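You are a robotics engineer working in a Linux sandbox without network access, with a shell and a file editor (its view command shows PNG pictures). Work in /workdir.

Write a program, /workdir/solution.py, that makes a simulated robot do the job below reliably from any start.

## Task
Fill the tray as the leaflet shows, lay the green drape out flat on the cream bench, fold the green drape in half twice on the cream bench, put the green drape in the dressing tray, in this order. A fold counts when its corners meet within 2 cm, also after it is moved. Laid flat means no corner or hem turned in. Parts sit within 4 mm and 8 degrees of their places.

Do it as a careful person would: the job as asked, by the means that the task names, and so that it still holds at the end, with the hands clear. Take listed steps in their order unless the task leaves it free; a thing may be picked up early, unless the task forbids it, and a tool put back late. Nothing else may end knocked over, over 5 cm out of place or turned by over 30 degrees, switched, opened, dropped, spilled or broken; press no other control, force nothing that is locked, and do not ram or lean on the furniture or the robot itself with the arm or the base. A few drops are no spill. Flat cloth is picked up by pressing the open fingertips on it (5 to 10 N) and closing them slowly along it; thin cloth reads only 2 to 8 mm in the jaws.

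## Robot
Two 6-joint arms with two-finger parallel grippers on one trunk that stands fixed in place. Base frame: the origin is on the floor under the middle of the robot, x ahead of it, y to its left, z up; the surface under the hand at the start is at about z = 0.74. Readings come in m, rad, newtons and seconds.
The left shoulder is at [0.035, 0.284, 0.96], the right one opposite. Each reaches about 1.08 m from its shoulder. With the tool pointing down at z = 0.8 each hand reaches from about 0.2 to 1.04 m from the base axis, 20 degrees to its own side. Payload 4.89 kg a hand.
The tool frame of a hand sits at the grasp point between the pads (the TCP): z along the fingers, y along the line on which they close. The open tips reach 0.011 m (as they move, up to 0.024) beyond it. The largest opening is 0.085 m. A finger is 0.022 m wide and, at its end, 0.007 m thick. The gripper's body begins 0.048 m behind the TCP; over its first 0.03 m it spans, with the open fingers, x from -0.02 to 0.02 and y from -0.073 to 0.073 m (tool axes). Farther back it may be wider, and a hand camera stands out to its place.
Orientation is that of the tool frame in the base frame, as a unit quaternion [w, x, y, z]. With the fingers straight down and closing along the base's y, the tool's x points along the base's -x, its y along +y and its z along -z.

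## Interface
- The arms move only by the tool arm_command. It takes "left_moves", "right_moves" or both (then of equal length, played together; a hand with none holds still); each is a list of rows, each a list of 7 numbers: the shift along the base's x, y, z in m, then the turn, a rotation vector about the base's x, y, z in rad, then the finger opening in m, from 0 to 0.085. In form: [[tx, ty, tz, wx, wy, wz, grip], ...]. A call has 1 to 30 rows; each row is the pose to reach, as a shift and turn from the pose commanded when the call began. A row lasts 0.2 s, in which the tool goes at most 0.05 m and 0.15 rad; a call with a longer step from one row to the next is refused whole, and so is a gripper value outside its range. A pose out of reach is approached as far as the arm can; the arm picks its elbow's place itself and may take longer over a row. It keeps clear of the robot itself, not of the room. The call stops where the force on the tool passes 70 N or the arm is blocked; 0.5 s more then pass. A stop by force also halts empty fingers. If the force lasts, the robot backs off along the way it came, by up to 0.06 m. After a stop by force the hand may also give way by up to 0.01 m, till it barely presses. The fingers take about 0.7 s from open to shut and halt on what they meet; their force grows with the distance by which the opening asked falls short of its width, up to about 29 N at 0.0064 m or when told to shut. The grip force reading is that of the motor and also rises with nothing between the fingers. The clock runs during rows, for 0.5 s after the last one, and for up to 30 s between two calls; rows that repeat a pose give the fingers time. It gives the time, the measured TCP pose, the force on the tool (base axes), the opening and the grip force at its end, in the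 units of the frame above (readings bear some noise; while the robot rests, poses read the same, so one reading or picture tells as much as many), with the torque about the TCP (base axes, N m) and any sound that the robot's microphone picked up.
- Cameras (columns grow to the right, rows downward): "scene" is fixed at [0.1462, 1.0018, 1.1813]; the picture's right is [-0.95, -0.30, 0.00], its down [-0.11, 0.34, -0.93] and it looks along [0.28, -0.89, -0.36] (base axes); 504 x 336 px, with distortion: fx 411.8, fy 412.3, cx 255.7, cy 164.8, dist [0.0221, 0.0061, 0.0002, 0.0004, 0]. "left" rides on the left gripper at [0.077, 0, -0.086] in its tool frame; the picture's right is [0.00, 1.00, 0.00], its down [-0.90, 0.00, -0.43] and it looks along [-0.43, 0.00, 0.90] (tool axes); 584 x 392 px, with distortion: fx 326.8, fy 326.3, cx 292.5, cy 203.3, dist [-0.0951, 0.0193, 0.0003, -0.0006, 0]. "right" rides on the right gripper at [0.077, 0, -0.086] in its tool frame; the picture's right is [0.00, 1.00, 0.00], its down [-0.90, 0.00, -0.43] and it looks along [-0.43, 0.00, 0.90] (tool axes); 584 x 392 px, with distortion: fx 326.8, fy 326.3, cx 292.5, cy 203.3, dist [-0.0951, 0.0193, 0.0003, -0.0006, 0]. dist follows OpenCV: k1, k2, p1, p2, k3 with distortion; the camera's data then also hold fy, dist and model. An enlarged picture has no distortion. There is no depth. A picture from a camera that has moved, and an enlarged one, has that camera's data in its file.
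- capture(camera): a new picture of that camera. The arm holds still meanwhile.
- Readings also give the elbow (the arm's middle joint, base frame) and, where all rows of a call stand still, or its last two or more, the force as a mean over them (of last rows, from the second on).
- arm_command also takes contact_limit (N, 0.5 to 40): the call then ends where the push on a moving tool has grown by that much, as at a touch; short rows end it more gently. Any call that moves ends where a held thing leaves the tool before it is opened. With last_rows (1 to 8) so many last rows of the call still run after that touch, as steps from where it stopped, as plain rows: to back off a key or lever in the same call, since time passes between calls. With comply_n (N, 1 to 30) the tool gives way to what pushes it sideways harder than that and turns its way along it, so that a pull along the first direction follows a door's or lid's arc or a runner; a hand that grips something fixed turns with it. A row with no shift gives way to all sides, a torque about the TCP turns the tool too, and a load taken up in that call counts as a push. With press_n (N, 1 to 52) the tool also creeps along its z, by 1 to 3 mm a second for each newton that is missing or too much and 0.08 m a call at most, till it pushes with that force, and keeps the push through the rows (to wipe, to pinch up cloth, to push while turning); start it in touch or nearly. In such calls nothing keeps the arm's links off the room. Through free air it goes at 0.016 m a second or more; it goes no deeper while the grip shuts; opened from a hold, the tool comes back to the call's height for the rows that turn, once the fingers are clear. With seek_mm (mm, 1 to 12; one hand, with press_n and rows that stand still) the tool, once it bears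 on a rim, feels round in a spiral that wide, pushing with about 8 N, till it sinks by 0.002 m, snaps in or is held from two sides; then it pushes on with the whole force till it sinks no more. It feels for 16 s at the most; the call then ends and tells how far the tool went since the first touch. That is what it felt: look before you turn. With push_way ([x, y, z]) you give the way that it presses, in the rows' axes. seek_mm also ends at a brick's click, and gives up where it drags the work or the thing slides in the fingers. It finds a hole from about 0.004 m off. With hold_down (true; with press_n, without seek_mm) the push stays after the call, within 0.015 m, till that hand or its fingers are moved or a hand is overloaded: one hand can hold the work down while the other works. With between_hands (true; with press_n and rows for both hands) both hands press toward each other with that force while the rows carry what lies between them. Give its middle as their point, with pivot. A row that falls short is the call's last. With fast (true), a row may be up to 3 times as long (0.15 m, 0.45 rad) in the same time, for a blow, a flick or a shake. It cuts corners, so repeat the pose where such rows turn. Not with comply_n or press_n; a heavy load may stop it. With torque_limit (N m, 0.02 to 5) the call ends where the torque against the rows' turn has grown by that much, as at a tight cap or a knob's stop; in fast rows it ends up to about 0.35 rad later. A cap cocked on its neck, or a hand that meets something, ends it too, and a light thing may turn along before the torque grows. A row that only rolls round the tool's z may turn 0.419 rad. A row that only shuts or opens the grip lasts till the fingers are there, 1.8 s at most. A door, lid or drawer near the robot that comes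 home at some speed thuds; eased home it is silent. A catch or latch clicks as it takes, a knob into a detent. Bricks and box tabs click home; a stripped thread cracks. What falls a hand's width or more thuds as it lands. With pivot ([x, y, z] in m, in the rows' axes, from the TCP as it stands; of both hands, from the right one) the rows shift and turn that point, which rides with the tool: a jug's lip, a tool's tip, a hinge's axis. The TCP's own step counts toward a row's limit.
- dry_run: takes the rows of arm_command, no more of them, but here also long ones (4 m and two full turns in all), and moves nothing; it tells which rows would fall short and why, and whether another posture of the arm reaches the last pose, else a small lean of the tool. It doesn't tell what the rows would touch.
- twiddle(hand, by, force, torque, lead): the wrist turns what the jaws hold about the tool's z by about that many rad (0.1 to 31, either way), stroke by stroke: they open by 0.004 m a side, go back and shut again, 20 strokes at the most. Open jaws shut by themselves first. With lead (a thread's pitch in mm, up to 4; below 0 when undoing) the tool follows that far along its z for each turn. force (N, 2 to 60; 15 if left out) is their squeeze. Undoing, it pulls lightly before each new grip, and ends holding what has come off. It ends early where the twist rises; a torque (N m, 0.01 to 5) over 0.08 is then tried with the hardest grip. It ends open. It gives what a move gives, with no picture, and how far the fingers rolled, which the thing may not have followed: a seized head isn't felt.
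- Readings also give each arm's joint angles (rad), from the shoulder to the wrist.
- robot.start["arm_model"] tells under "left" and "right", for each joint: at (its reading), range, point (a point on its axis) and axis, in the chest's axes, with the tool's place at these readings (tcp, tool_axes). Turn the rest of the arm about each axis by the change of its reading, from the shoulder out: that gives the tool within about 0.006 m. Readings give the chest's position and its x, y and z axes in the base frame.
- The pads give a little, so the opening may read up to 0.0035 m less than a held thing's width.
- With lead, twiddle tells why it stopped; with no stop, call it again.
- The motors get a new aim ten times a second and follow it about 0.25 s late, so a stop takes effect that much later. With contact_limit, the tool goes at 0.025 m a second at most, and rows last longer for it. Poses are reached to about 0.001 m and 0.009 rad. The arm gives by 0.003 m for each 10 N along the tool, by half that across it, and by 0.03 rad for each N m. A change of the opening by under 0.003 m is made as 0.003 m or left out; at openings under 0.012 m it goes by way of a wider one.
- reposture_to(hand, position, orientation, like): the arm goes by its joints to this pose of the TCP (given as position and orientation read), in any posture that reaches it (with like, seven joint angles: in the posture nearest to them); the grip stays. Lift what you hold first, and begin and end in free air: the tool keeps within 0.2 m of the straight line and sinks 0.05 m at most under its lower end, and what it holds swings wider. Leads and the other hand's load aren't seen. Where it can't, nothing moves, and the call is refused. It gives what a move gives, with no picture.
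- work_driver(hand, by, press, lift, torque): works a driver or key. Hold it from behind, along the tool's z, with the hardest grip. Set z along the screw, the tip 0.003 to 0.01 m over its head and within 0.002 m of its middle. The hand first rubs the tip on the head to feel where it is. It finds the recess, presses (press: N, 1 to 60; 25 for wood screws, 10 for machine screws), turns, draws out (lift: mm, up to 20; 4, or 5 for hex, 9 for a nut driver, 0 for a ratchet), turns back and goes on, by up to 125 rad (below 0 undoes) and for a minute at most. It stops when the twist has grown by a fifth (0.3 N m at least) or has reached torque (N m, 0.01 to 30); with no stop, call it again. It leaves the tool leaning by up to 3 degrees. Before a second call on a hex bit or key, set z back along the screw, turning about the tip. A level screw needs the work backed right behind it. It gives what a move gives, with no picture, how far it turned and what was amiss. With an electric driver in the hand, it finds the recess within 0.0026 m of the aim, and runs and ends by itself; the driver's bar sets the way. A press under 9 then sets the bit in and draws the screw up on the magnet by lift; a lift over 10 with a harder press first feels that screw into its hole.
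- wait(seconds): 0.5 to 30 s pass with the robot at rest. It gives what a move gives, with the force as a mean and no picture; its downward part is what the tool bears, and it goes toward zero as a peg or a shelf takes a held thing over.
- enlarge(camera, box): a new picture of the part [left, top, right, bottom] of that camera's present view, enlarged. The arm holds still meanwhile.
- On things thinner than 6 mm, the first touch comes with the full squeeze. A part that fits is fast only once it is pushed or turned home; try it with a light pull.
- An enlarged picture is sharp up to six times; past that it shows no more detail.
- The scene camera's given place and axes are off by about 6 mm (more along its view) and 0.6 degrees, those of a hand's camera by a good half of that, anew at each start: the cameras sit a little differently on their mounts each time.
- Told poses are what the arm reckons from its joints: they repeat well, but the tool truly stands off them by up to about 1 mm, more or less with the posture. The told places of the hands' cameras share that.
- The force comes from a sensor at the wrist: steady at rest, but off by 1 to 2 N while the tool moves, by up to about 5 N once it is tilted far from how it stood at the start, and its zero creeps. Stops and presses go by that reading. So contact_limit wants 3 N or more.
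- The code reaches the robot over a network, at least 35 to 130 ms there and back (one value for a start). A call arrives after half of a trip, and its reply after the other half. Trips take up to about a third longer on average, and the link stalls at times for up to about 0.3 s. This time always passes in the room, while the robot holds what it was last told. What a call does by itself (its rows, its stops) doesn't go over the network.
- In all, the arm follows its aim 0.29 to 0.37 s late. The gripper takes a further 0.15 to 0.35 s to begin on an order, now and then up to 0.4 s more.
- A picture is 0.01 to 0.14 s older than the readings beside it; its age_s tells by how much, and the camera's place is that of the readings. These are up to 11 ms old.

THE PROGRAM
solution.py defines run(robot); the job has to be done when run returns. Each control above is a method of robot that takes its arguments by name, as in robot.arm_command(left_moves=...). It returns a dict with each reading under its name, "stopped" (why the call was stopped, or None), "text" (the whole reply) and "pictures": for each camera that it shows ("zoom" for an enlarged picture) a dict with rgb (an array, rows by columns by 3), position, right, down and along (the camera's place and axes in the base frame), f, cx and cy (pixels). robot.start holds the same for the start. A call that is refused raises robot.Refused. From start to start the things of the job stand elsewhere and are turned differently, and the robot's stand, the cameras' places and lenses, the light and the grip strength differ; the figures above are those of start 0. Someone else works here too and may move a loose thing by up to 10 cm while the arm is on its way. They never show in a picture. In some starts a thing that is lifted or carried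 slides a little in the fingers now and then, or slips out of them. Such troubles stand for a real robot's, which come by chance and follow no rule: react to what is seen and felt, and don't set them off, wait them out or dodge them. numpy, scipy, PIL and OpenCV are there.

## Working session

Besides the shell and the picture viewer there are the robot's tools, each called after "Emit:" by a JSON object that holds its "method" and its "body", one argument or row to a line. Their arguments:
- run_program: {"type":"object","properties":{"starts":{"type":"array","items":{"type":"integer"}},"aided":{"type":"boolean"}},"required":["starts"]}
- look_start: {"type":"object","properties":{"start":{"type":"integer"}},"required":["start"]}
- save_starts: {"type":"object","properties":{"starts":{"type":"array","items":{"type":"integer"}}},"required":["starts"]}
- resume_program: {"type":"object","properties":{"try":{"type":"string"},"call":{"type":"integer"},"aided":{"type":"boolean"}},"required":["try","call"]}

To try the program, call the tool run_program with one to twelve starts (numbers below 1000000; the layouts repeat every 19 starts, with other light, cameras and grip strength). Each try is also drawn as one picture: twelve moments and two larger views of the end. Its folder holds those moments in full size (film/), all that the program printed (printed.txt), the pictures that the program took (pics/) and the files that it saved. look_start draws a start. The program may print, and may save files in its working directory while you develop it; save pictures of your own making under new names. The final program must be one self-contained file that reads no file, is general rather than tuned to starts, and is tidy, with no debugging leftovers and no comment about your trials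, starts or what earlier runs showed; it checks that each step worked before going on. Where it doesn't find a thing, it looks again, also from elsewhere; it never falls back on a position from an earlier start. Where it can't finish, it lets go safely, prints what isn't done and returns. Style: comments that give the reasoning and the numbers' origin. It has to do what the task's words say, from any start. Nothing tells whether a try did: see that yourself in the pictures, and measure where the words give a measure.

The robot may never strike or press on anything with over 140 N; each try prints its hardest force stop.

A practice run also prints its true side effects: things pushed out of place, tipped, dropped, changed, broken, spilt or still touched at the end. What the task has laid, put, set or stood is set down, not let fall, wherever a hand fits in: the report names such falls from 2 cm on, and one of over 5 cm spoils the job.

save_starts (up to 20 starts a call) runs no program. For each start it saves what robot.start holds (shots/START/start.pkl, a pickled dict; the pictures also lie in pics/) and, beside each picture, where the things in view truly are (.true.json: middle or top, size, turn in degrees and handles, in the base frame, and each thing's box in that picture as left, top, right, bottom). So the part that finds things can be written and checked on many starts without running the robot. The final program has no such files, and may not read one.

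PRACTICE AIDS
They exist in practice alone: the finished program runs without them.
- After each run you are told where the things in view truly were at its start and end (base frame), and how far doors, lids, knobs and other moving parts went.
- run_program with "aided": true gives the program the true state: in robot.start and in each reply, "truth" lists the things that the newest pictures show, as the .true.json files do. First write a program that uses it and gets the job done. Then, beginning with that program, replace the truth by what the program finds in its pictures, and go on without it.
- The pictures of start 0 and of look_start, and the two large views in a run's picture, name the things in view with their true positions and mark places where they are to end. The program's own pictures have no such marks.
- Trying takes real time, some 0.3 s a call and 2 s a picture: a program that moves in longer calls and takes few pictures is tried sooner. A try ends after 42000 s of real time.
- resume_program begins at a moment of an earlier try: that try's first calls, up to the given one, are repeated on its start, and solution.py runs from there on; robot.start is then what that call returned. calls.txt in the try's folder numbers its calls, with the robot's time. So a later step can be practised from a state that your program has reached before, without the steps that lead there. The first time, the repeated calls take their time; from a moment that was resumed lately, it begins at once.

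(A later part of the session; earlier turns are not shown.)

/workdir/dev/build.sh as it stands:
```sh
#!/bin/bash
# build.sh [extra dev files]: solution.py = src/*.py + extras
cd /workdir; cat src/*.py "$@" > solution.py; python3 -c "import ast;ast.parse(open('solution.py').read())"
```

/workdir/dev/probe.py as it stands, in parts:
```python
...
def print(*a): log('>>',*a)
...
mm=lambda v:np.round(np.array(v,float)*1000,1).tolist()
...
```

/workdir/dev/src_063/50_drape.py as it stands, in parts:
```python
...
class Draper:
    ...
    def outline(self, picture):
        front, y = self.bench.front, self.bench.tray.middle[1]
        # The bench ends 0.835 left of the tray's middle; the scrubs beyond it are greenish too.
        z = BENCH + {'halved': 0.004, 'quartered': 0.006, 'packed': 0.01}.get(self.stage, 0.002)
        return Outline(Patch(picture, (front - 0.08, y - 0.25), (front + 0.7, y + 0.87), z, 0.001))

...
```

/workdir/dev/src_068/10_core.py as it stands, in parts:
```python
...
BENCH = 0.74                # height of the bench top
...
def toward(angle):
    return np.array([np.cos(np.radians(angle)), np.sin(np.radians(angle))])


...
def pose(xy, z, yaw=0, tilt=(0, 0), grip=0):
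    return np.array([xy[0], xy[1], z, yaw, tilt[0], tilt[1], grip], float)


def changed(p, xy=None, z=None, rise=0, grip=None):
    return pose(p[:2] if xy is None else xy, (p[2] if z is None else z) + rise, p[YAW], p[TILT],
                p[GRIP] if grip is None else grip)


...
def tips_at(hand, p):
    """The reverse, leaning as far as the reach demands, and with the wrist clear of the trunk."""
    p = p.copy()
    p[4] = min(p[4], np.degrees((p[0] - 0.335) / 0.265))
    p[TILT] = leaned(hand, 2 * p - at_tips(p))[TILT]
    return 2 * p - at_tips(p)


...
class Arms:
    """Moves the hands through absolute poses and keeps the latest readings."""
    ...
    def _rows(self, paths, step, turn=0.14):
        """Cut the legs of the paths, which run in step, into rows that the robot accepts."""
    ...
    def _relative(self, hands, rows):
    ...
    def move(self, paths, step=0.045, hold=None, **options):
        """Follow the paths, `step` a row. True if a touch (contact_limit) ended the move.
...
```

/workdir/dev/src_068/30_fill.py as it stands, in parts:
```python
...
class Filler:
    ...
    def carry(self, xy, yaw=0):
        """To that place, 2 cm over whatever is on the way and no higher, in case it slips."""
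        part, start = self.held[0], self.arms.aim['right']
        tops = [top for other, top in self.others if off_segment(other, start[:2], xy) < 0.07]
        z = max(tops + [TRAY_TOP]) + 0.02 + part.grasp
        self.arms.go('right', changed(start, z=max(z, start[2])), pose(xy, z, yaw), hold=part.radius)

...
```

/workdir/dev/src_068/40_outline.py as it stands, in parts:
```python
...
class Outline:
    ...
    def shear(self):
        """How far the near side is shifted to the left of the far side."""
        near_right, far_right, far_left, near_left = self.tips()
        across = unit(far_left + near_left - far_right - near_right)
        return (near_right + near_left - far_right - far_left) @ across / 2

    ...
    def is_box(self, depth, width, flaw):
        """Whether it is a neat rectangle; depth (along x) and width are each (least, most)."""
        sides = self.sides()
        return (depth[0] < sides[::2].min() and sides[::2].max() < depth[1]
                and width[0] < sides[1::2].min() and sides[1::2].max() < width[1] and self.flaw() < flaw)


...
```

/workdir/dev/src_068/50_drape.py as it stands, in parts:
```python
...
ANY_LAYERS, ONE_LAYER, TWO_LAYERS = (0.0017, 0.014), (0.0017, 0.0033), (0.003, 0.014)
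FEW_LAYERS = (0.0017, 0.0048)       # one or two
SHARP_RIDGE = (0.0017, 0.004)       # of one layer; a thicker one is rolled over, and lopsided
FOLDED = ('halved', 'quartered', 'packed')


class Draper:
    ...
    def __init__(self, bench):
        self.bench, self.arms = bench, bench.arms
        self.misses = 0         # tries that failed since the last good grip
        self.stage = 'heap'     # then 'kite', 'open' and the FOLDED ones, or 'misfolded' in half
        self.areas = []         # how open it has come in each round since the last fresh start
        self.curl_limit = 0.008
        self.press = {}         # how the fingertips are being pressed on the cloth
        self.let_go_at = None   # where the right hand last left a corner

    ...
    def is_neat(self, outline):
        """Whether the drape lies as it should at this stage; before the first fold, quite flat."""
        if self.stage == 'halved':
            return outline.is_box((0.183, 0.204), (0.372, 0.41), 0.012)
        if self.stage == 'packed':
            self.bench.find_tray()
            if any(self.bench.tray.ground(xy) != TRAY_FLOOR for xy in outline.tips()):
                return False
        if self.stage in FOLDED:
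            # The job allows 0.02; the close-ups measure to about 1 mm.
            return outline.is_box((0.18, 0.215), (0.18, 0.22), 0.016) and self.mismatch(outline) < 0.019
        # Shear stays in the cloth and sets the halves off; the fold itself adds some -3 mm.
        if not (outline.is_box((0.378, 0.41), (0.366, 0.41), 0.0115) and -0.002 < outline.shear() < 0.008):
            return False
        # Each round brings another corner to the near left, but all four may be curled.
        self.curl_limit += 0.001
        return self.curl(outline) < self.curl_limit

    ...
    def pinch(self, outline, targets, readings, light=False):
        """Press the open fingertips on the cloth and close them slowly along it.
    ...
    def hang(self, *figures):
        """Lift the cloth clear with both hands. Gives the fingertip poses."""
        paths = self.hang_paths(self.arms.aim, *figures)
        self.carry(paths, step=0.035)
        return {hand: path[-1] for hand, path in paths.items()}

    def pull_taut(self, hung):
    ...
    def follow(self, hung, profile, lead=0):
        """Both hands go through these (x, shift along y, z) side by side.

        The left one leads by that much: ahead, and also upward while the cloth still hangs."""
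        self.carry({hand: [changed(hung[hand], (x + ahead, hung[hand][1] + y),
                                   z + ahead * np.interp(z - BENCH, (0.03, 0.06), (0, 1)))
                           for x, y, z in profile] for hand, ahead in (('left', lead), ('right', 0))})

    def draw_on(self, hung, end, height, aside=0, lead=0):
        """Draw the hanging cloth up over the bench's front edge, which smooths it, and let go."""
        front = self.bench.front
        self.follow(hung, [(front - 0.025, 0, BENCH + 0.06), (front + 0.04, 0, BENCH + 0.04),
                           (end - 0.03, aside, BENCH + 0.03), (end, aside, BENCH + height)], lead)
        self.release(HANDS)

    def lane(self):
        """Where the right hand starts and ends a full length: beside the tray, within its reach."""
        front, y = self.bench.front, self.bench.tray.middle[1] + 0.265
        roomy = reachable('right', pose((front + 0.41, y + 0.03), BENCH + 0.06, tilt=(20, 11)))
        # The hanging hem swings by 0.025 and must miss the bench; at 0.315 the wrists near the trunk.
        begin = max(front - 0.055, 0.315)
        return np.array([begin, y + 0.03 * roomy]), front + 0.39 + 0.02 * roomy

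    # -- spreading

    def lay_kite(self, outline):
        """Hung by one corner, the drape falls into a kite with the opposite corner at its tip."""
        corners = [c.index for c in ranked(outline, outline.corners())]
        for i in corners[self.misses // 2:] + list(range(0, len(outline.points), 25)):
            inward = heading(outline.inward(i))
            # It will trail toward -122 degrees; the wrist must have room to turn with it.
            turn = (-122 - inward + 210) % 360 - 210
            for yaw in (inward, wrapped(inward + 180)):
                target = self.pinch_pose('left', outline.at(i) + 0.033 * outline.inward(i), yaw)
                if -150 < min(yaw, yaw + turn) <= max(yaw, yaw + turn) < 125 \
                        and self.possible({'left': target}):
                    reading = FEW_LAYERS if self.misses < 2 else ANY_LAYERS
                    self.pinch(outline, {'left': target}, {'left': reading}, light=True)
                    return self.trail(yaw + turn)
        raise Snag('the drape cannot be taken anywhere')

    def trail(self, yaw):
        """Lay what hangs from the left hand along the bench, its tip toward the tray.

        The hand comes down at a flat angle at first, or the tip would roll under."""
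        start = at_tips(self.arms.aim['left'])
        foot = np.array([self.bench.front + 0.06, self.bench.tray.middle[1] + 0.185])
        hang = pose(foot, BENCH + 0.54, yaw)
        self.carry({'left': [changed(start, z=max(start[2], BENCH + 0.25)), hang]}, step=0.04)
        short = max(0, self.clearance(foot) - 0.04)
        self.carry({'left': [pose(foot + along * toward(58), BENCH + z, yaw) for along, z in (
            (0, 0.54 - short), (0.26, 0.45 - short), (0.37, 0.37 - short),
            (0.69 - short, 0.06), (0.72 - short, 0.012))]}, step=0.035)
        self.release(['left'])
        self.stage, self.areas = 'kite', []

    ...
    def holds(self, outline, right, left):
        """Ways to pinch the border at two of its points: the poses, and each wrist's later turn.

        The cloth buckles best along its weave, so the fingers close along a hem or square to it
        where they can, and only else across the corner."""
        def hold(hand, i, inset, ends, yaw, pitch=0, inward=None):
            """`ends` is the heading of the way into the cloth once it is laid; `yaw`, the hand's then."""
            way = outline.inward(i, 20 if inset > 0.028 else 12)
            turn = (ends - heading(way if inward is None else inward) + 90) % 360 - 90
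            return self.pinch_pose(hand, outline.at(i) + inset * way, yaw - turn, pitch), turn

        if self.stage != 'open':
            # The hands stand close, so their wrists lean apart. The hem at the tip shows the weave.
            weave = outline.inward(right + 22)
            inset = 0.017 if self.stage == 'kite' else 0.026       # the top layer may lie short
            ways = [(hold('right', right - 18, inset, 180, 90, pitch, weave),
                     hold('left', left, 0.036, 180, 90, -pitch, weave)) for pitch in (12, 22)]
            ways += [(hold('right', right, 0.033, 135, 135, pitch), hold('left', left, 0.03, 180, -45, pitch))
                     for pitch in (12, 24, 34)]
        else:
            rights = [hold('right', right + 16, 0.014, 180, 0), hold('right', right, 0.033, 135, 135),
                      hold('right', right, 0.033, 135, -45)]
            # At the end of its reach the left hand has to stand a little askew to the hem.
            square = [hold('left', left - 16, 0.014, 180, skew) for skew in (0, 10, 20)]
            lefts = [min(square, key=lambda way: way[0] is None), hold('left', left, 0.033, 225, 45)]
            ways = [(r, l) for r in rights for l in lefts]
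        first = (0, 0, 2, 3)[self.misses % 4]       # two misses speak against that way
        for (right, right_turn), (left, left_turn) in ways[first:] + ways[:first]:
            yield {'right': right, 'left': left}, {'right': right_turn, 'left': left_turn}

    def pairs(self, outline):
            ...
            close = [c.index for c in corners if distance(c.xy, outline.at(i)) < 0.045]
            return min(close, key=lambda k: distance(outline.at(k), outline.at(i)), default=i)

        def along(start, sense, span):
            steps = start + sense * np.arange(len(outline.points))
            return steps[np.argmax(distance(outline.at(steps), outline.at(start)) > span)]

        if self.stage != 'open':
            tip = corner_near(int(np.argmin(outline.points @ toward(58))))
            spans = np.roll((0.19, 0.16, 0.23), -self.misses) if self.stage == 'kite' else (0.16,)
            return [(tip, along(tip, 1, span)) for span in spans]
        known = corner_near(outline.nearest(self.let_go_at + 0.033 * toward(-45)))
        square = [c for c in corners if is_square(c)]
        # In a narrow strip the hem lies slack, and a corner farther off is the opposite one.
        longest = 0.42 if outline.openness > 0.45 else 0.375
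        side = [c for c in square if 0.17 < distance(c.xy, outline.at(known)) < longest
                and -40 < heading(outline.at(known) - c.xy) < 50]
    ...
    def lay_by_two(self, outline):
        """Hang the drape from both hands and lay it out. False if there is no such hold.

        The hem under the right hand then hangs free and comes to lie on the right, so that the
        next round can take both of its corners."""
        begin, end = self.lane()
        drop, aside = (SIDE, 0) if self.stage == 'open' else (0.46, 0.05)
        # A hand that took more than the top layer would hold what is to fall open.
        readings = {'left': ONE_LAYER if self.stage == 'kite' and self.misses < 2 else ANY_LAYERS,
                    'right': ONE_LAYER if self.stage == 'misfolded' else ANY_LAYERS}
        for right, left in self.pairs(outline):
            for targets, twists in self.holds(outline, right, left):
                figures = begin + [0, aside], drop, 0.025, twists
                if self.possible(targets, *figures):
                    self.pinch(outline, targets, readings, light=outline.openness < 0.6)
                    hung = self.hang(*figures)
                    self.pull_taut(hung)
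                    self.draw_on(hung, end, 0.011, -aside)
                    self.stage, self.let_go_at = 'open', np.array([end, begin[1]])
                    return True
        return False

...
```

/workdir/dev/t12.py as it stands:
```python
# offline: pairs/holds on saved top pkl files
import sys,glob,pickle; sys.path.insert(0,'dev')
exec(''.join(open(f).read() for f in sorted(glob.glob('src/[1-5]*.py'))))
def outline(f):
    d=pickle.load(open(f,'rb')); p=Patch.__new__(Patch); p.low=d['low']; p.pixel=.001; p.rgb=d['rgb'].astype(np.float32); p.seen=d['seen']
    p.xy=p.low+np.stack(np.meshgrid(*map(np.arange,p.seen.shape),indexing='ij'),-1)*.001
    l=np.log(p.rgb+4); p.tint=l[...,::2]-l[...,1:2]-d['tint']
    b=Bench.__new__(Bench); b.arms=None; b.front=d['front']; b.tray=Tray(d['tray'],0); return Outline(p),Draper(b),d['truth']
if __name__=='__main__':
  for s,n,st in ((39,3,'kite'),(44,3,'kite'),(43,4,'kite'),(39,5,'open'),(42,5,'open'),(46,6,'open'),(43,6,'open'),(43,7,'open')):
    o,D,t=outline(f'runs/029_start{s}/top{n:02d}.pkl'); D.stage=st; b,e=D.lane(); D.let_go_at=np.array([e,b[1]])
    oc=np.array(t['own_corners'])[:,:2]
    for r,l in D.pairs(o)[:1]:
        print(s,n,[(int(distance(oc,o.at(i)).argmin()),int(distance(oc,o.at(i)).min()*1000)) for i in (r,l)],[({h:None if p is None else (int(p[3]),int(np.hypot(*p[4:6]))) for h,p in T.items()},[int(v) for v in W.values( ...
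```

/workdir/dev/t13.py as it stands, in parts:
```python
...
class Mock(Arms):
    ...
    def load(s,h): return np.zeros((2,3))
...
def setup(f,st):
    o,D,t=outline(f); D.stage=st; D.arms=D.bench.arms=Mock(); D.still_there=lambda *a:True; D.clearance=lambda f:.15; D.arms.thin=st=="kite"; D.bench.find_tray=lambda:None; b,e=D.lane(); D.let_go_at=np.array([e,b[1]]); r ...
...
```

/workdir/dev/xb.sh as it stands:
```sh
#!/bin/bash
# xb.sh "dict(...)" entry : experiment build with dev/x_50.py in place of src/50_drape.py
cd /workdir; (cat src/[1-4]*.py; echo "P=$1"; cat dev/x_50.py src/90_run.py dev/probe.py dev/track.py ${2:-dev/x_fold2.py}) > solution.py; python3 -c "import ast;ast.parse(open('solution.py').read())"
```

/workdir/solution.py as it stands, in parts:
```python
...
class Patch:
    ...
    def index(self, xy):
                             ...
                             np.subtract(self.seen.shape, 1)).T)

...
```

```bash
cd /workdir && python - <<'E'
p='src/50_drape.py'; s=open(p).read()
def R(a,b):
    global s
    assert s.count(a)==1,(s.count(a),a); s=s.replace(a,b)
R("""        # Shear stays in the cloth and sets the halves off; the fold itself adds some -3 mm.
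        if not (outline.is_box((0.378, 0.41), (0.366, 0.41), 0.0115) and -0.002 < outline.shear() < 0.008):""",
"""        # Shear stays in the cloth and sets the layers off; the second fold bears little of it to the left.
        if not (outline.is_box((0.378, 0.41), (0.366, 0.41), 0.0115) and -0.0052 < outline.shear() < 0.0022):""")
R("self.curl_limit = 0.008","self.curl_limit = 0.009")
R("(0.372, 0.41), 0.012)","(0.372, 0.41), 0.016)")
R("""        self.carry(paths, step=0.035)
        return {hand""","""        self.carry(paths, step=0.035)
        self.arms.robot.wait(seconds=0.8)       # for the swing to die down
        return {hand""")
R("""        self.follow(hung, [(front - 0.025, 0, BENCH + 0.06), (front + 0.04, 0, BENCH + 0.04),
""","""        # Straight down first: a corner that came down on the edge would be tucked under.
        self.follow(hung, [(hung['right'][0], 0, BENCH + 0.15),
                           (front - 0.025, 0, BENCH + 0.06), (front + 0.04, 0, BENCH + 0.04),
""")
R("""        # The hanging hem swings by 0.025 and must miss the bench; at 0.315 the wrists near the trunk.
        begin = max(front - 0.055, 0.315)""","""        # The hanging hem swings and curls by up to 0.05 and must miss the bench; the trunk sets the limit.
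        begin = max(front - 0.07, 0.29)""")
R("""                    reading = FEW_LAYERS if self.misses < 2 else ANY_LAYERS
                    self.pinch(outline, {'left': target}, {'left': reading}, light=True)
""","""                    reading = FEW_LAYERS if self.misses < 2 else ANY_LAYERS
                    # Once it has been handled, further layers may lie under the corner.
                    self.pinch(outline, {'left': target}, {'left': reading}, light=self.let_go_at is not None)
""")
R("""        foot = np.array([self.bench.front + 0.06, self.bench.tray.middle[1] + 0.185])
        hang = pose(foot, BENCH + 0.54, yaw)
        self.carry({'left': [changed(start, z=max(start[2], BENCH + 0.25)), hang]}, step=0.04)
""","""        foot = np.array([self.bench.front + 0.08, self.bench.tray.middle[1] + 0.185])
        # It is lifted and turned well over the bench, where a slip does no harm.
        safe = np.maximum(start[:2], foot + 0.12)
        self.carry({'left': [changed(start, safe, max(start[2], BENCH + 0.25)), pose(safe, BENCH + 0.54, yaw),
                             pose(foot, BENCH + 0.54, yaw)]}, step=0.04)
""")
R("along * toward(58)","along * toward(KITE)")
R("outline.points @ toward(58)","outline.points @ toward(KITE)")
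R("""            # It will trail toward -122 degrees; the wrist must have room to turn with it.
            turn = (-122 - inward + 210) % 360 - 210""","""            # It will trail behind the hand; the wrist must have room to turn with it.
            turn = (KITE - 180 - inward + 210) % 360 - 210""")
R("""FOLDED = ('halved', 'quartered', 'packed')
""","""FOLDED = ('halved', 'quartered', 'packed')
KITE = 59.5                 # the heading along which the drape's diagonal fits the bench and the reach
""")
R("""        readings = {'left': ONE_LAYER if self.stage == 'kite' and self.misses < 2 else ANY_LAYERS,
                    'right': ONE_LAYER if self.stage == 'misfolded' else ANY_LAYERS}
""","""        readings = {'left': FEW_LAYERS if self.stage == 'kite' and not self.misses else ANY_LAYERS,
                    'right': ONE_LAYER if self.stage == 'misfolded' and not self.misses else ANY_LAYERS}
""")
R("""                      hold('right', right, 0.033, 135, -45)]
""","""                      hold('right', right, 0.033, 135, -45), hold('right', right, 0.033, 135, 135, 24)]
""")
open(p,'w').write(s)
E
cat dev/t13.py | head -60; cat dev/t33.py | head -40; cat src/30_fill.py | sed -n 1,120p
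```

```text
# mock robot: catches Python errors in the cloth moves
exec(open('dev/t12.py').read().split("if __name__")[0])
class Mock(Arms):
    def __init__(s): s.aim={'left':pose((.5,.5),1.05,grip=.08),'right':pose((.5,-.3),1.05,grip=.08)}; s.rows=0; s.maxlean=0
    def width(s,h): return .0025 if getattr(s,"thin",0) else .005
    def load(s,h): return np.zeros((2,3))
    def can(s,paths):
        try: s._rows(paths,.3,.8); return True
        except Snag: return False
    def move(s,paths,step=.045,hold=None,**o):
        R=s._rows(paths,step); s.rows+=len(R); s.maxlean=max(s.maxlean,np.hypot(R[...,4],R[...,5]).max())
        for i,h in enumerate(paths): s.aim[h]=R[-1,i].copy()
def setup(f,st):
    o,D,t=outline(f); D.stage=st; D.arms=D.bench.arms=Mock(); D.still_there=lambda *a:True; D.clearance=lambda f:.15; D.arms.thin=st=="kite"; D.bench.find_tray=lambda:None; b,e=D.lane(); D.let_go_at=np.array([e,b[1]]); return o,D
if __name__=='__main__':
  for s,n,st,fn in ((43,2,'heap','lay_kite'),(44,2,'heap','lay_kite'),(43,4,'kite','lay_by_two'),(43,6,'open','lay_by_two'),(43,7,'open','lay_by_two'),(43,8,'open','fold_across'),(43,11,'open','fold_along'),(43,13,'open','pack')):
    o,D=setup(f'runs/029_start{s}/top{n:02d}.pkl',st); r=getattr(D,fn)(o); print(s,n,fn,r,D.stage,D.arms.rows,int(D.arms.maxlean),{h:a.round(2).tolist() for h,a in D.arms.aim.items()})
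exec(open('dev/t13.py').read().rsplit("if __name__",1)[0])
for f,st in (('runs/066_start155/top20.pkl','halved'),('runs/066_start155/top14.pkl','quartered'),('runs/066_start151/top09.pkl','packed'),('runs/066_start159/top18.pkl','packed'),('runs/066_start148/top09.pkl','packed'),('runs/066_start157/top05.pkl','open'),('runs/066_start150/top09.pkl','halved')):
    o,D=setup(f,st); D.arms.thin=True; P=D.pinch
    def pin(outline,t,r,light=False): print('   ',{h:(at_tips(p)[:2].round(3).tolist(),p[3:6].round().tolist()) for h,p in t.items()},r,light); P(outline,t,r,light)
    D.pinch=pin; print(f,D.bench.front,o.tips()[0].round(3)); D.spread(o); print('   ->',D.stage,int(D.arms.maxlean))
o,D=setup('runs/066_start150/top09.pkl','halved'); D.fold_along(o); print(D.stage)
for fr,ty in ((.549,-.174),(.549,-.274),(.499,-.124),(.349,-.324)):
    xy=np.array([fr+.03,ty+.29])
    for aside,h,yaw,pitch in ((.25,.25,-90,0),(.11,.25,-90,0),(0,.25,-90,-15),(-.18,.25,-90,-45),(.39-.45,.3,90,25)):
        p=pose(xy+[0,aside],BENCH+h,yaw,pitch*toward(yaw),OPEN); p[:3]-=attitude(p).apply(CAMERA); print((leaned('right',p)-p)[4:6].round(),round(p[2]-BENCH,3),end=' ')
    print()


class Bench:
    """The robot at its work place: the arms, their cameras, and where bench and tray are."""

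    def __init__(self, robot):
        self.arms = Arms(robot)
        self.eyes = {hand: Eye(self.arms, hand) for hand in HANDS}
        self.tray = None
        self.front = None           # the x of the bench's front edge
        self.first_survey = None

    def park(self, hand):
        """Out of the other hand's way and view."""
        self.arms.rise([hand], HOVER)
        now, gap = self.arms.aim[hand], distance(*[self.arms.aim[h][:3] for h in HANDS])
        side, y = (1, 0.55) if hand == 'left' else (-1, self.tray.middle[1] - 0.12)
        # Straight aside first: a wrist that turns within 0.25 of the other would strike it.
        aside = [changed(now, now[:2] + [0, side * 0.14])] if gap < 0.25 else []
        self.arms.go(hand, *aside, pose((0.5, y), 1.05, grip=OPEN))

    def find_tray(self):
        """Look for the tray; a place known more exactly is kept unless the tray has moved."""
        self.arms.rise(['right'], HOVER)
        eye = self.eyes['right']
        for place in ((0.5, -0.33), (0.4, -0.2), (0.4, -0.5), (0.62, -0.33)):
            picture = eye.look_from(place, 1.3)
            if self.front is None:
                eye.learn_cast(picture)
            tray = find_insert(picture)
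            if tray:
                if self.front is None or distance(tray.at(HOLES), self.tray.at(HOLES)).max() > 0.008:
                    self.tray = tray
                return picture
        raise Snag('the tray is not to be seen')

    def learn_right_camera(self, overview):
        """The holes leave 1 mm of play, less than the camera is off: fit it to those holes."""
        eye, sightings = self.eyes['right'], []
        pictures = [eye.look_from(self.tray.at(INSERT_MIDDLE) - 0.11 * toward(yaw), 1.016, yaw)
                    for yaw in (-80, 0, 90)]
        for picture in pictures + [overview]:
            holes = [find_hole(picture, part, self.tray.at(part.hole), 0.018) for part in PARTS]
            which = [i for i, hole in enumerate(holes) if hole is not None]
            if len(which) >= 3:
                sightings.append((picture, which, np.array([holes[i] for i in which])))
        if len(sightings) < 3:
            raise Snag('the holes of the insert are not to be seen')
        self.tray = Tray(*eye.learn_mount(sightings, HOLES, TRAY_TOP))
        for picture, which, _ in sightings:
            i = which[0]
            hole = find_hole(picture, PARTS[i], self.tray.at(HOLES[i]), 0.018)
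            if hole is None or distance(hole, self.tray.at(HOLES[i])) > 0.003:
                eye.mount = np.zeros(6)
                raise Snag('the views of the tray disagree')

    def survey(self, shift=(0, 0)):
        """A picture of the tray and the strip of bench around it."""
        self.arms.rise(['right'], HOVER)
        place = self.tray.middle + [-0.2, 0.05] + shift
        return self.eyes['right'].look_from(place, 1.28, pitch=-15)

    def get_bearings(self):
        self.park('left')
        self.learn_right_camera(self.find_tray())
        self.first_survey = self.survey()
        self.front = find_front(self.first_survey, self.tray.middle[1])


class Filler:
    """Puts the five parts into the insert with the right hand."""

    VIEWPOINTS = (0, 0), (0.1, 0.15), (0.1, -0.15)

    def __init__(self, bench):
        self.bench, self.arms, self.eye = bench, bench.arms, bench.eyes['right']
        self.tried, self.placed = [], []
        self.others = []        # (xy, top height) of what stands about, from the latest survey
        self.held = None        # the part in the fingers, and the pose in which it was taken

    # -- looking

    def strip(self, more=0):
        """Two corners of the area in which parts are looked for; `more` is for one that rolled off."""
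        front, y = self.bench.front, self.bench.tray.middle[1]
        return (front - 0.04, y - 0.42 - more), (front + 0.42 + more, y + 0.6)

    def within(self, xy):
        """On the bench, but off the leaflet behind the tray, which pictures the same parts."""
        back, aside = np.moveaxis(xy - [self.bench.front, self.bench.tray.middle[1]], -1, 0)
        return (back > 0) & ((back < 0.39) | (np.abs(aside) > 0.33))

    def standing(self, picture, part):
        patch = Patch(picture, *self.strip(), BENCH + part.height, 0.0015)
        return find_discs(patch, part, (self.bench.tray.gap(patch.xy) > 0) & self.within(patch.xy))

    def note_others(self, picture, xy):
        self.others = [(other, BENCH + kind.height) for kind in PARTS[1:]
                       for other in self.standing(picture, kind) if distance(other, xy) > 0.03]
        self.others += [(self.bench.tray.at(p.hole), TRAY_FLOOR + p.height) for p in self.placed]

    def locate(self, part):
        """Where it stands on the bench: first from afar, then from right over it."""
        for shift in self.VIEWPOINTS:
            picture = self.bench.survey(shift)
            for xy in self.standing(picture, part):
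                self.note_others(picture, xy)
                for _ in range(3):
                    self.arms.go('right', self.hover(part, xy))
                    guess, xy = xy, find_top(self.eye.look(), part, xy, 0.025)
                    if xy is None:
                        raise Snag(f'the {part.name} is not where it was')
                    if distance(xy, guess) < 0.006:
                        return xy
        raise Snag(f'the {part.name} is not to be seen')

    def inspect(self, part, xy):
        """From right over that place: the part's middle and the heading to its foot, or None."""
        for _ in range(2):
            found = find_alike(self.eye.look_at(xy), part, xy - 0.08, xy + 0.08,
```

```bash
cd /workdir && python - <<'E'
p='src/50_drape.py'; s=open(p).read()
def R(a,b):
    global s
    assert s.count(a)==1,(s.count(a),a); s=s.replace(a,b)
R("""        safe = np.maximum(start[:2], foot + 0.12)
        self.carry({'left': [changed(start, safe, max(start[2], BENCH + 0.25)), pose(safe, BENCH + 0.54, yaw),
                             pose(foot, BENCH + 0.54, yaw)]}, step=0.04)
""","""        hanging = [pose(foot + along * toward(KITE), BENCH + 0.54, yaw) for along in (0.22, 0)]
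        self.carry({'left': [changed(start, z=max(start[2], BENCH + 0.22)), *hanging]}, step=0.04)
""")
open(p,'w').write(s)
p='dev/t13.py'; s=open(p).read()
s=s.replace("    def load(s,h)","    robot=type('R',(),{'wait':staticmethod(lambda **k:None)})\n    def load(s,h)"); open(p,'w').write(s)
E
dev/build.sh dev/probe.py && python dev/t33.py 2>&1 | tail -22 | cut -c1-200; python - <<'E'
exec(open('/workdir/dev/t13.py').read().rsplit("if __name__",1)[0])
for s,n,st,fn in ((43,2,'heap','lay_kite'),(44,2,'heap','lay_kite'),(43,4,'kite','lay_by_two'),(43,6,'open','lay_by_two'),(43,7,'open','lay_by_two'),(43,13,'open','pack')):
    o,D=setup(f'runs/029_start{s}/top{n:02d}.pkl',st); r=getattr(D,fn)(o); print(s,n,fn,r,D.stage,D.arms.rows,int(D.arms.maxlean))
for fr in (.349,.449,.549):
  for ty in (-.324,-.224,-.124):
    foot=np.array([fr+.08,ty+.185]); print(fr,ty,[int(np.hypot(*tips_at('left',pose(foot+a*toward(KITE),BENCH+z,-120))[4:6])) for a,z in ((.22,.54),(0,.54),(.26,.45),(.37,.37),(.69,.06),(.72,.012))])
E
```

```text
    {'left': ([0.614, 0.008], [-49.0, 0.0, -0.0])} {'left': (0.0017, 0.0048)} True
   -> kite 0
runs/066_start151/top09.pkl 0.4010000000000001 [ 0.567 -0.336]
    {'left': ([0.611, -0.178], [-49.0, 0.0, -0.0])} {'left': (0.0017, 0.0048)} True
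   -> kite 8
runs/066_start159/top18.pkl 0.5500000000000003 [ 0.723 -0.22 ]
    {'left': ([0.747, -0.05], [-44.0, 0.0, -0.0])} {'left': (0.0017, 0.0048)} True
   -> kite 10
runs/066_start148/top09.pkl 0.49900000000000017 [ 0.67  -0.141]
    {'left': ([0.854, -0.138], [-43.0, 12.0, -11.0])} {'left': (0.0017, 0.0048)} True
   -> kite 21
runs/066_start157/top05.pkl 0.5500000000000003 [ 0.785 -0.078]
    {'right': ([0.605, 0.204], [-154.0, -0.0, -0.0]), 'left': ([0.937, 0.35], [20.0, 0.0, 0.0])} {'left': (0.0017, 0.014), 'right': (0.0017, 0.014)} False
   -> open 16
runs/066_start150/top09.pkl 0.4000000000000001 [0.438 0.148]
    {'right': ([0.471, 0.186], [1.0, 12.0, 0.0]), 'left': ([0.584, 0.187], [1.0, -12.0, -0.0])} {'left': (0.0017, 0.014), 'right': (0.0017, 0.0033)} True
   -> open 16
quartered
[0. 0.] 0.164 [0. 0.] 0.164 [0. 0.] 0.147 [0. 0.] 0.135 [0. 0.] 0.255 
[0. 0.] 0.164 [0. 0.] 0.164 [0. 0.] 0.147 [0. 0.] 0.135 [0. 0.] 0.255 
[1. 2.] 0.164 [0. 0.] 0.164 [0. 0.] 0.147 [0. 0.] 0.135 [0. 0.] 0.255 
[0. 0.] 0.164 [0. 0.] 0.164 [0. 0.] 0.147 [0. 0.] 0.135 [0. 0.] 0.255 Traceback (most recent call last):
  File "<stdin>", line 3, in <module>
  File "<string>", line 1368, in lay_kite
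  File "<string>", line 1260, in pinch
  File "<string>", line 1249, in check_grip
Snag: the fingers did not take the cloth as they should
```

```bash
cd /workdir && python - <<'E'
exec(open('/workdir/dev/t13.py').read().rsplit("if __name__",1)[0])
for s,n,st,fn in ((43,2,'heap','lay_kite'),(44,2,'heap','lay_kite'),(43,4,'kite','lay_by_two'),(43,6,'open','lay_by_two'),(43,7,'open','lay_by_two'),(43,8,'open','fold_across'),(43,13,'open','pack')):
    o,D=setup(f'runs/029_start{s}/top{n:02d}.pkl',st); D.arms.thin=fn!='pack'; r=getattr(D,fn)(o); print(s,n,fn,r,D.stage,D.arms.rows,int(D.arms.maxlean))
for fr in (.349,.449,.549):
  for ty in (-.324,-.224,-.124):
    foot=np.array([fr+.08,ty+.185]); print(fr,ty,[int(np.hypot(*tips_at('left',pose(foot+a*toward(KITE),BENCH+z,-120))[4:6])) for a,z in ((.22,.54),(0,.54),(.26,.45),(.37,.37),(.69,.06),(.72,.012))])
E
grep -h "tray \[" runs/068_start*/log.txt runs/066_start*/log.txt | awk '{print $4,$5,$6,$7,$8,$9}' | sort | uniq | head -30
```

```text
43 2 lay_kite None kite 110 18
44 2 lay_kite None kite 105 0
43 4 lay_by_two True open 149 20
43 6 lay_by_two True open 120 28
43 7 lay_by_two True open 121 31
43 8 fold_across None halved 82 0
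43 13 pack None packed 84 26
0.349 -0.324 [0, 2, 0, 0, 0, 0]
0.349 -0.224 [0, 0, 0, 0, 0, 0]
0.349 -0.124 [0, 0, 0, 0, 0, 0]
0.449 -0.324 [6, 11, 0, 0, 0, 0]
0.449 -0.224 [0, 0, 0, 0, 0, 0]
0.449 -0.124 [0, 0, 0, 0, 0, 0]
0.549 -0.324 [20, 24, 8, 0, 4, 8]
0.549 -0.224 [12, 11, 0, 0, 6, 10]
0.549 -0.124 [8, 4, 0, 0, 12, 16]
[ 0.6234 -0.3239] -0.25 front 0.351
[ 0.624 -0.1727] -0.18 front 0.348
[ 0.624 -0.1737] -0.36 front 0.349
[ 0.6716 -0.2735] 0.04 front 0.398
[ 0.672 -0.3253] 0.19 front 0.399
[ 0.6724 -0.2743] -0.1 front 0.4
[ 0.6734 -0.325 ] -0.54 front
[ 0.6737 -0.3236] -0.36 front 0.4
[ 0.674 -0.3244] -0.26 front 0.401
[ 0.6744 -0.1236] -0.43 front 0.4
[ 0.6746 -0.3242] -0.71 front 0.401
[ 0.7231 -0.2233] -0.31 front 0.449
[ 0.7234 -0.225 ] -0.16 front
[ 0.7245 -0.1743] -0.38 front 0.449
[ 0.7718 -0.3254] 0.02 front 0.499
[ 0.7724 -0.2234] 0.03 front 0.497
[ 0.7724 -0.2249] -0.14 front 0.499
[ 0.7727 -0.224 ] -0.2 front
[ 0.7738 -0.1231] -0.25 front 0.499
[ 0.7751 -0.2249] -0.32 front 0.501
[ 0.8223 -0.1751] 0.13 front 0.55
[ 0.8225 -0.1747] 0.27 front 0.549
[ 0.8225 -0.2741] -0.19 front 0.55
[ 0.8232 -0.2744] -0.01 front 0.55
```

```bash
cd /workdir && cat > dev/x_near.py <<'E'
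def run(robot):
    arms=Arms(robot)
    arms.move({'left':[pose((.5,.45),1.1)],'right':[pose((.5,.0),1.1)]})
    for x in (.315,.29,.275):
      for ty in (-.324,-.174):
        out=''
        for span,ry,ly,rp,lp,drop in ((.33,0,0,0,0,.43),(.33,135,45,0,0,.43),(.33,135,0,24,0,.43),(.33,0,45,0,0,.43),(.15,90,90,12,-12,.5),(.15,90,90,22,-22,.5),(.15,135,-45,24,24,.5),(.35,90,-90,0,0,.235),(.16,90,90,12,-12,.235)):
            y=ty+.295; P={'right':[],'left':[]}
            for xx,z,l in ((x+.1,drop,0),(x,drop,0),(x,.15,1),(.349-.025,.06,1),(.39,.04,1)):
                P['right'].append(tips_at('right',pose((xx,y),BENCH+z,ry,rp*toward(ry))))
                P['left'].append(tips_at('left',pose((xx,y+span),BENCH+z,ly,lp*toward(ly))))
            rows=arms._rows(P,.3,.8); t=robot.dry_run(**arms._relative(P,rows))['text']
            out+=' ok' if 'short' not in t else ' ['+re.sub(r'hand would fall short|the arm would','',t)[:60]+']'
        print(x,ty,out)
E
dev/build.sh dev/x_near.py
```

```text
(no output)
```

Emit:
{"method": "run_program", "body": {
  "starts": [6],
  "aided": true
}}

```text
start 6: the program ran to its end; ended at 10 s after 55 calls; force stops 0; side effects: none; picture: runs/069_start6/film.png
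truly, at the start (base frame, m): steel gallipot middle [0.425, 0.161, 0.76], turned -1.0 degrees; steel gallipot middle [0.411, -0.149, 0.76], turned 3.0 degrees; small iodine vial middle [0.563, -0.436, 0.779], turned -26.0 degrees; small spirit vial middle [0.545, 0.09, 0.779], turned 99.0 degrees; capped suture tube middle [0.42, -0.409, 0.778], turned 87.0 degrees; green drape middle [0.671, 0.283, 0.76], its own corners [[0.646, 0.302, 0.741], [0.572, 0.205, 0.741], [0.724, 0.28, 0.741], [0.749, 0.397, 0.741]], 23% lying open; cream bench top [0.723, 0.071, 0.74], turned -90.0 degrees; dressing tray top [0.623, -0.114, 0.744], turned -90.0 degrees; dressing tray middle [0.623, -0.174, 0.751], turned -90.0 degrees; leaflet middle [0.943, -0.166, 0.873], turned -96.0 degrees
truly, at the end (base frame, m): steel gallipot middle [0.425, 0.161, 0.76], turned -1.0 degrees; steel gallipot middle [0.411, -0.149, 0.76], turned 3.0 degrees; small iodine vial middle [0.563, -0.436, 0.779], turned -26.0 degrees; small spirit vial middle [0.545, 0.09, 0.779], turned 99.0 degrees; capped suture tube middle [0.42, -0.409, 0.778], turned 87.0 degrees; green drape middle [0.671, 0.283, 0.76], its own corners [[0.646, 0.302, 0.741], [0.572, 0.205, 0.741], [0.724, 0.28, 0.741], [0.749, 0.397, 0.741]], 23% lying open; cream bench top [0.723, 0.071, 0.74], turned -90.0 degrees; dressing tray top [0.623, -0.114, 0.744], turned -90.0 degrees; dressing tray middle [0.623, -0.174, 0.751], turned -90.0 degrees
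0.315 -0.324  ok ok ok ok ok ok ok ok ok
0.315 -0.174  ok ok ok ok ok ok ok ok ok
0.29 -0.324  ok ok ok ok ok ok ok ok ok
0.29 -0.174  ok ok ok ok ok ok ok ok ok
0.275 -0.324  ok ok ok ok ok ok ok ok ok
0.275 -0.174  ok ok ok ok ok ok ok ok ok
```

```bash
cd /workdir && python - <<'E'
p='src/50_drape.py'; s=open(p).read()
a=s.index("        # The hanging hem swings and curls"); b=s.index("    # -- spreading")
s=s[:a]+"""        # The hanging hem swings and curls by up to 0.05, and must miss the bench.
        return np.array([front - 0.07, y + 0.03 * roomy]), front + 0.39 + 0.02 * roomy

"""+s[b:]
open(p,'w').write(s)
E
printf '\n\nROUNDS=34\n' > dev/batchD.py; dev/build.sh dev/probe.py dev/track.py dev/batchD.py && python -c "import ast;ast.parse(open('/workdir/solution.py').read())" && rm -rf dev/src_070 && cp -r src dev/src_070
```

```text
(no output)
```

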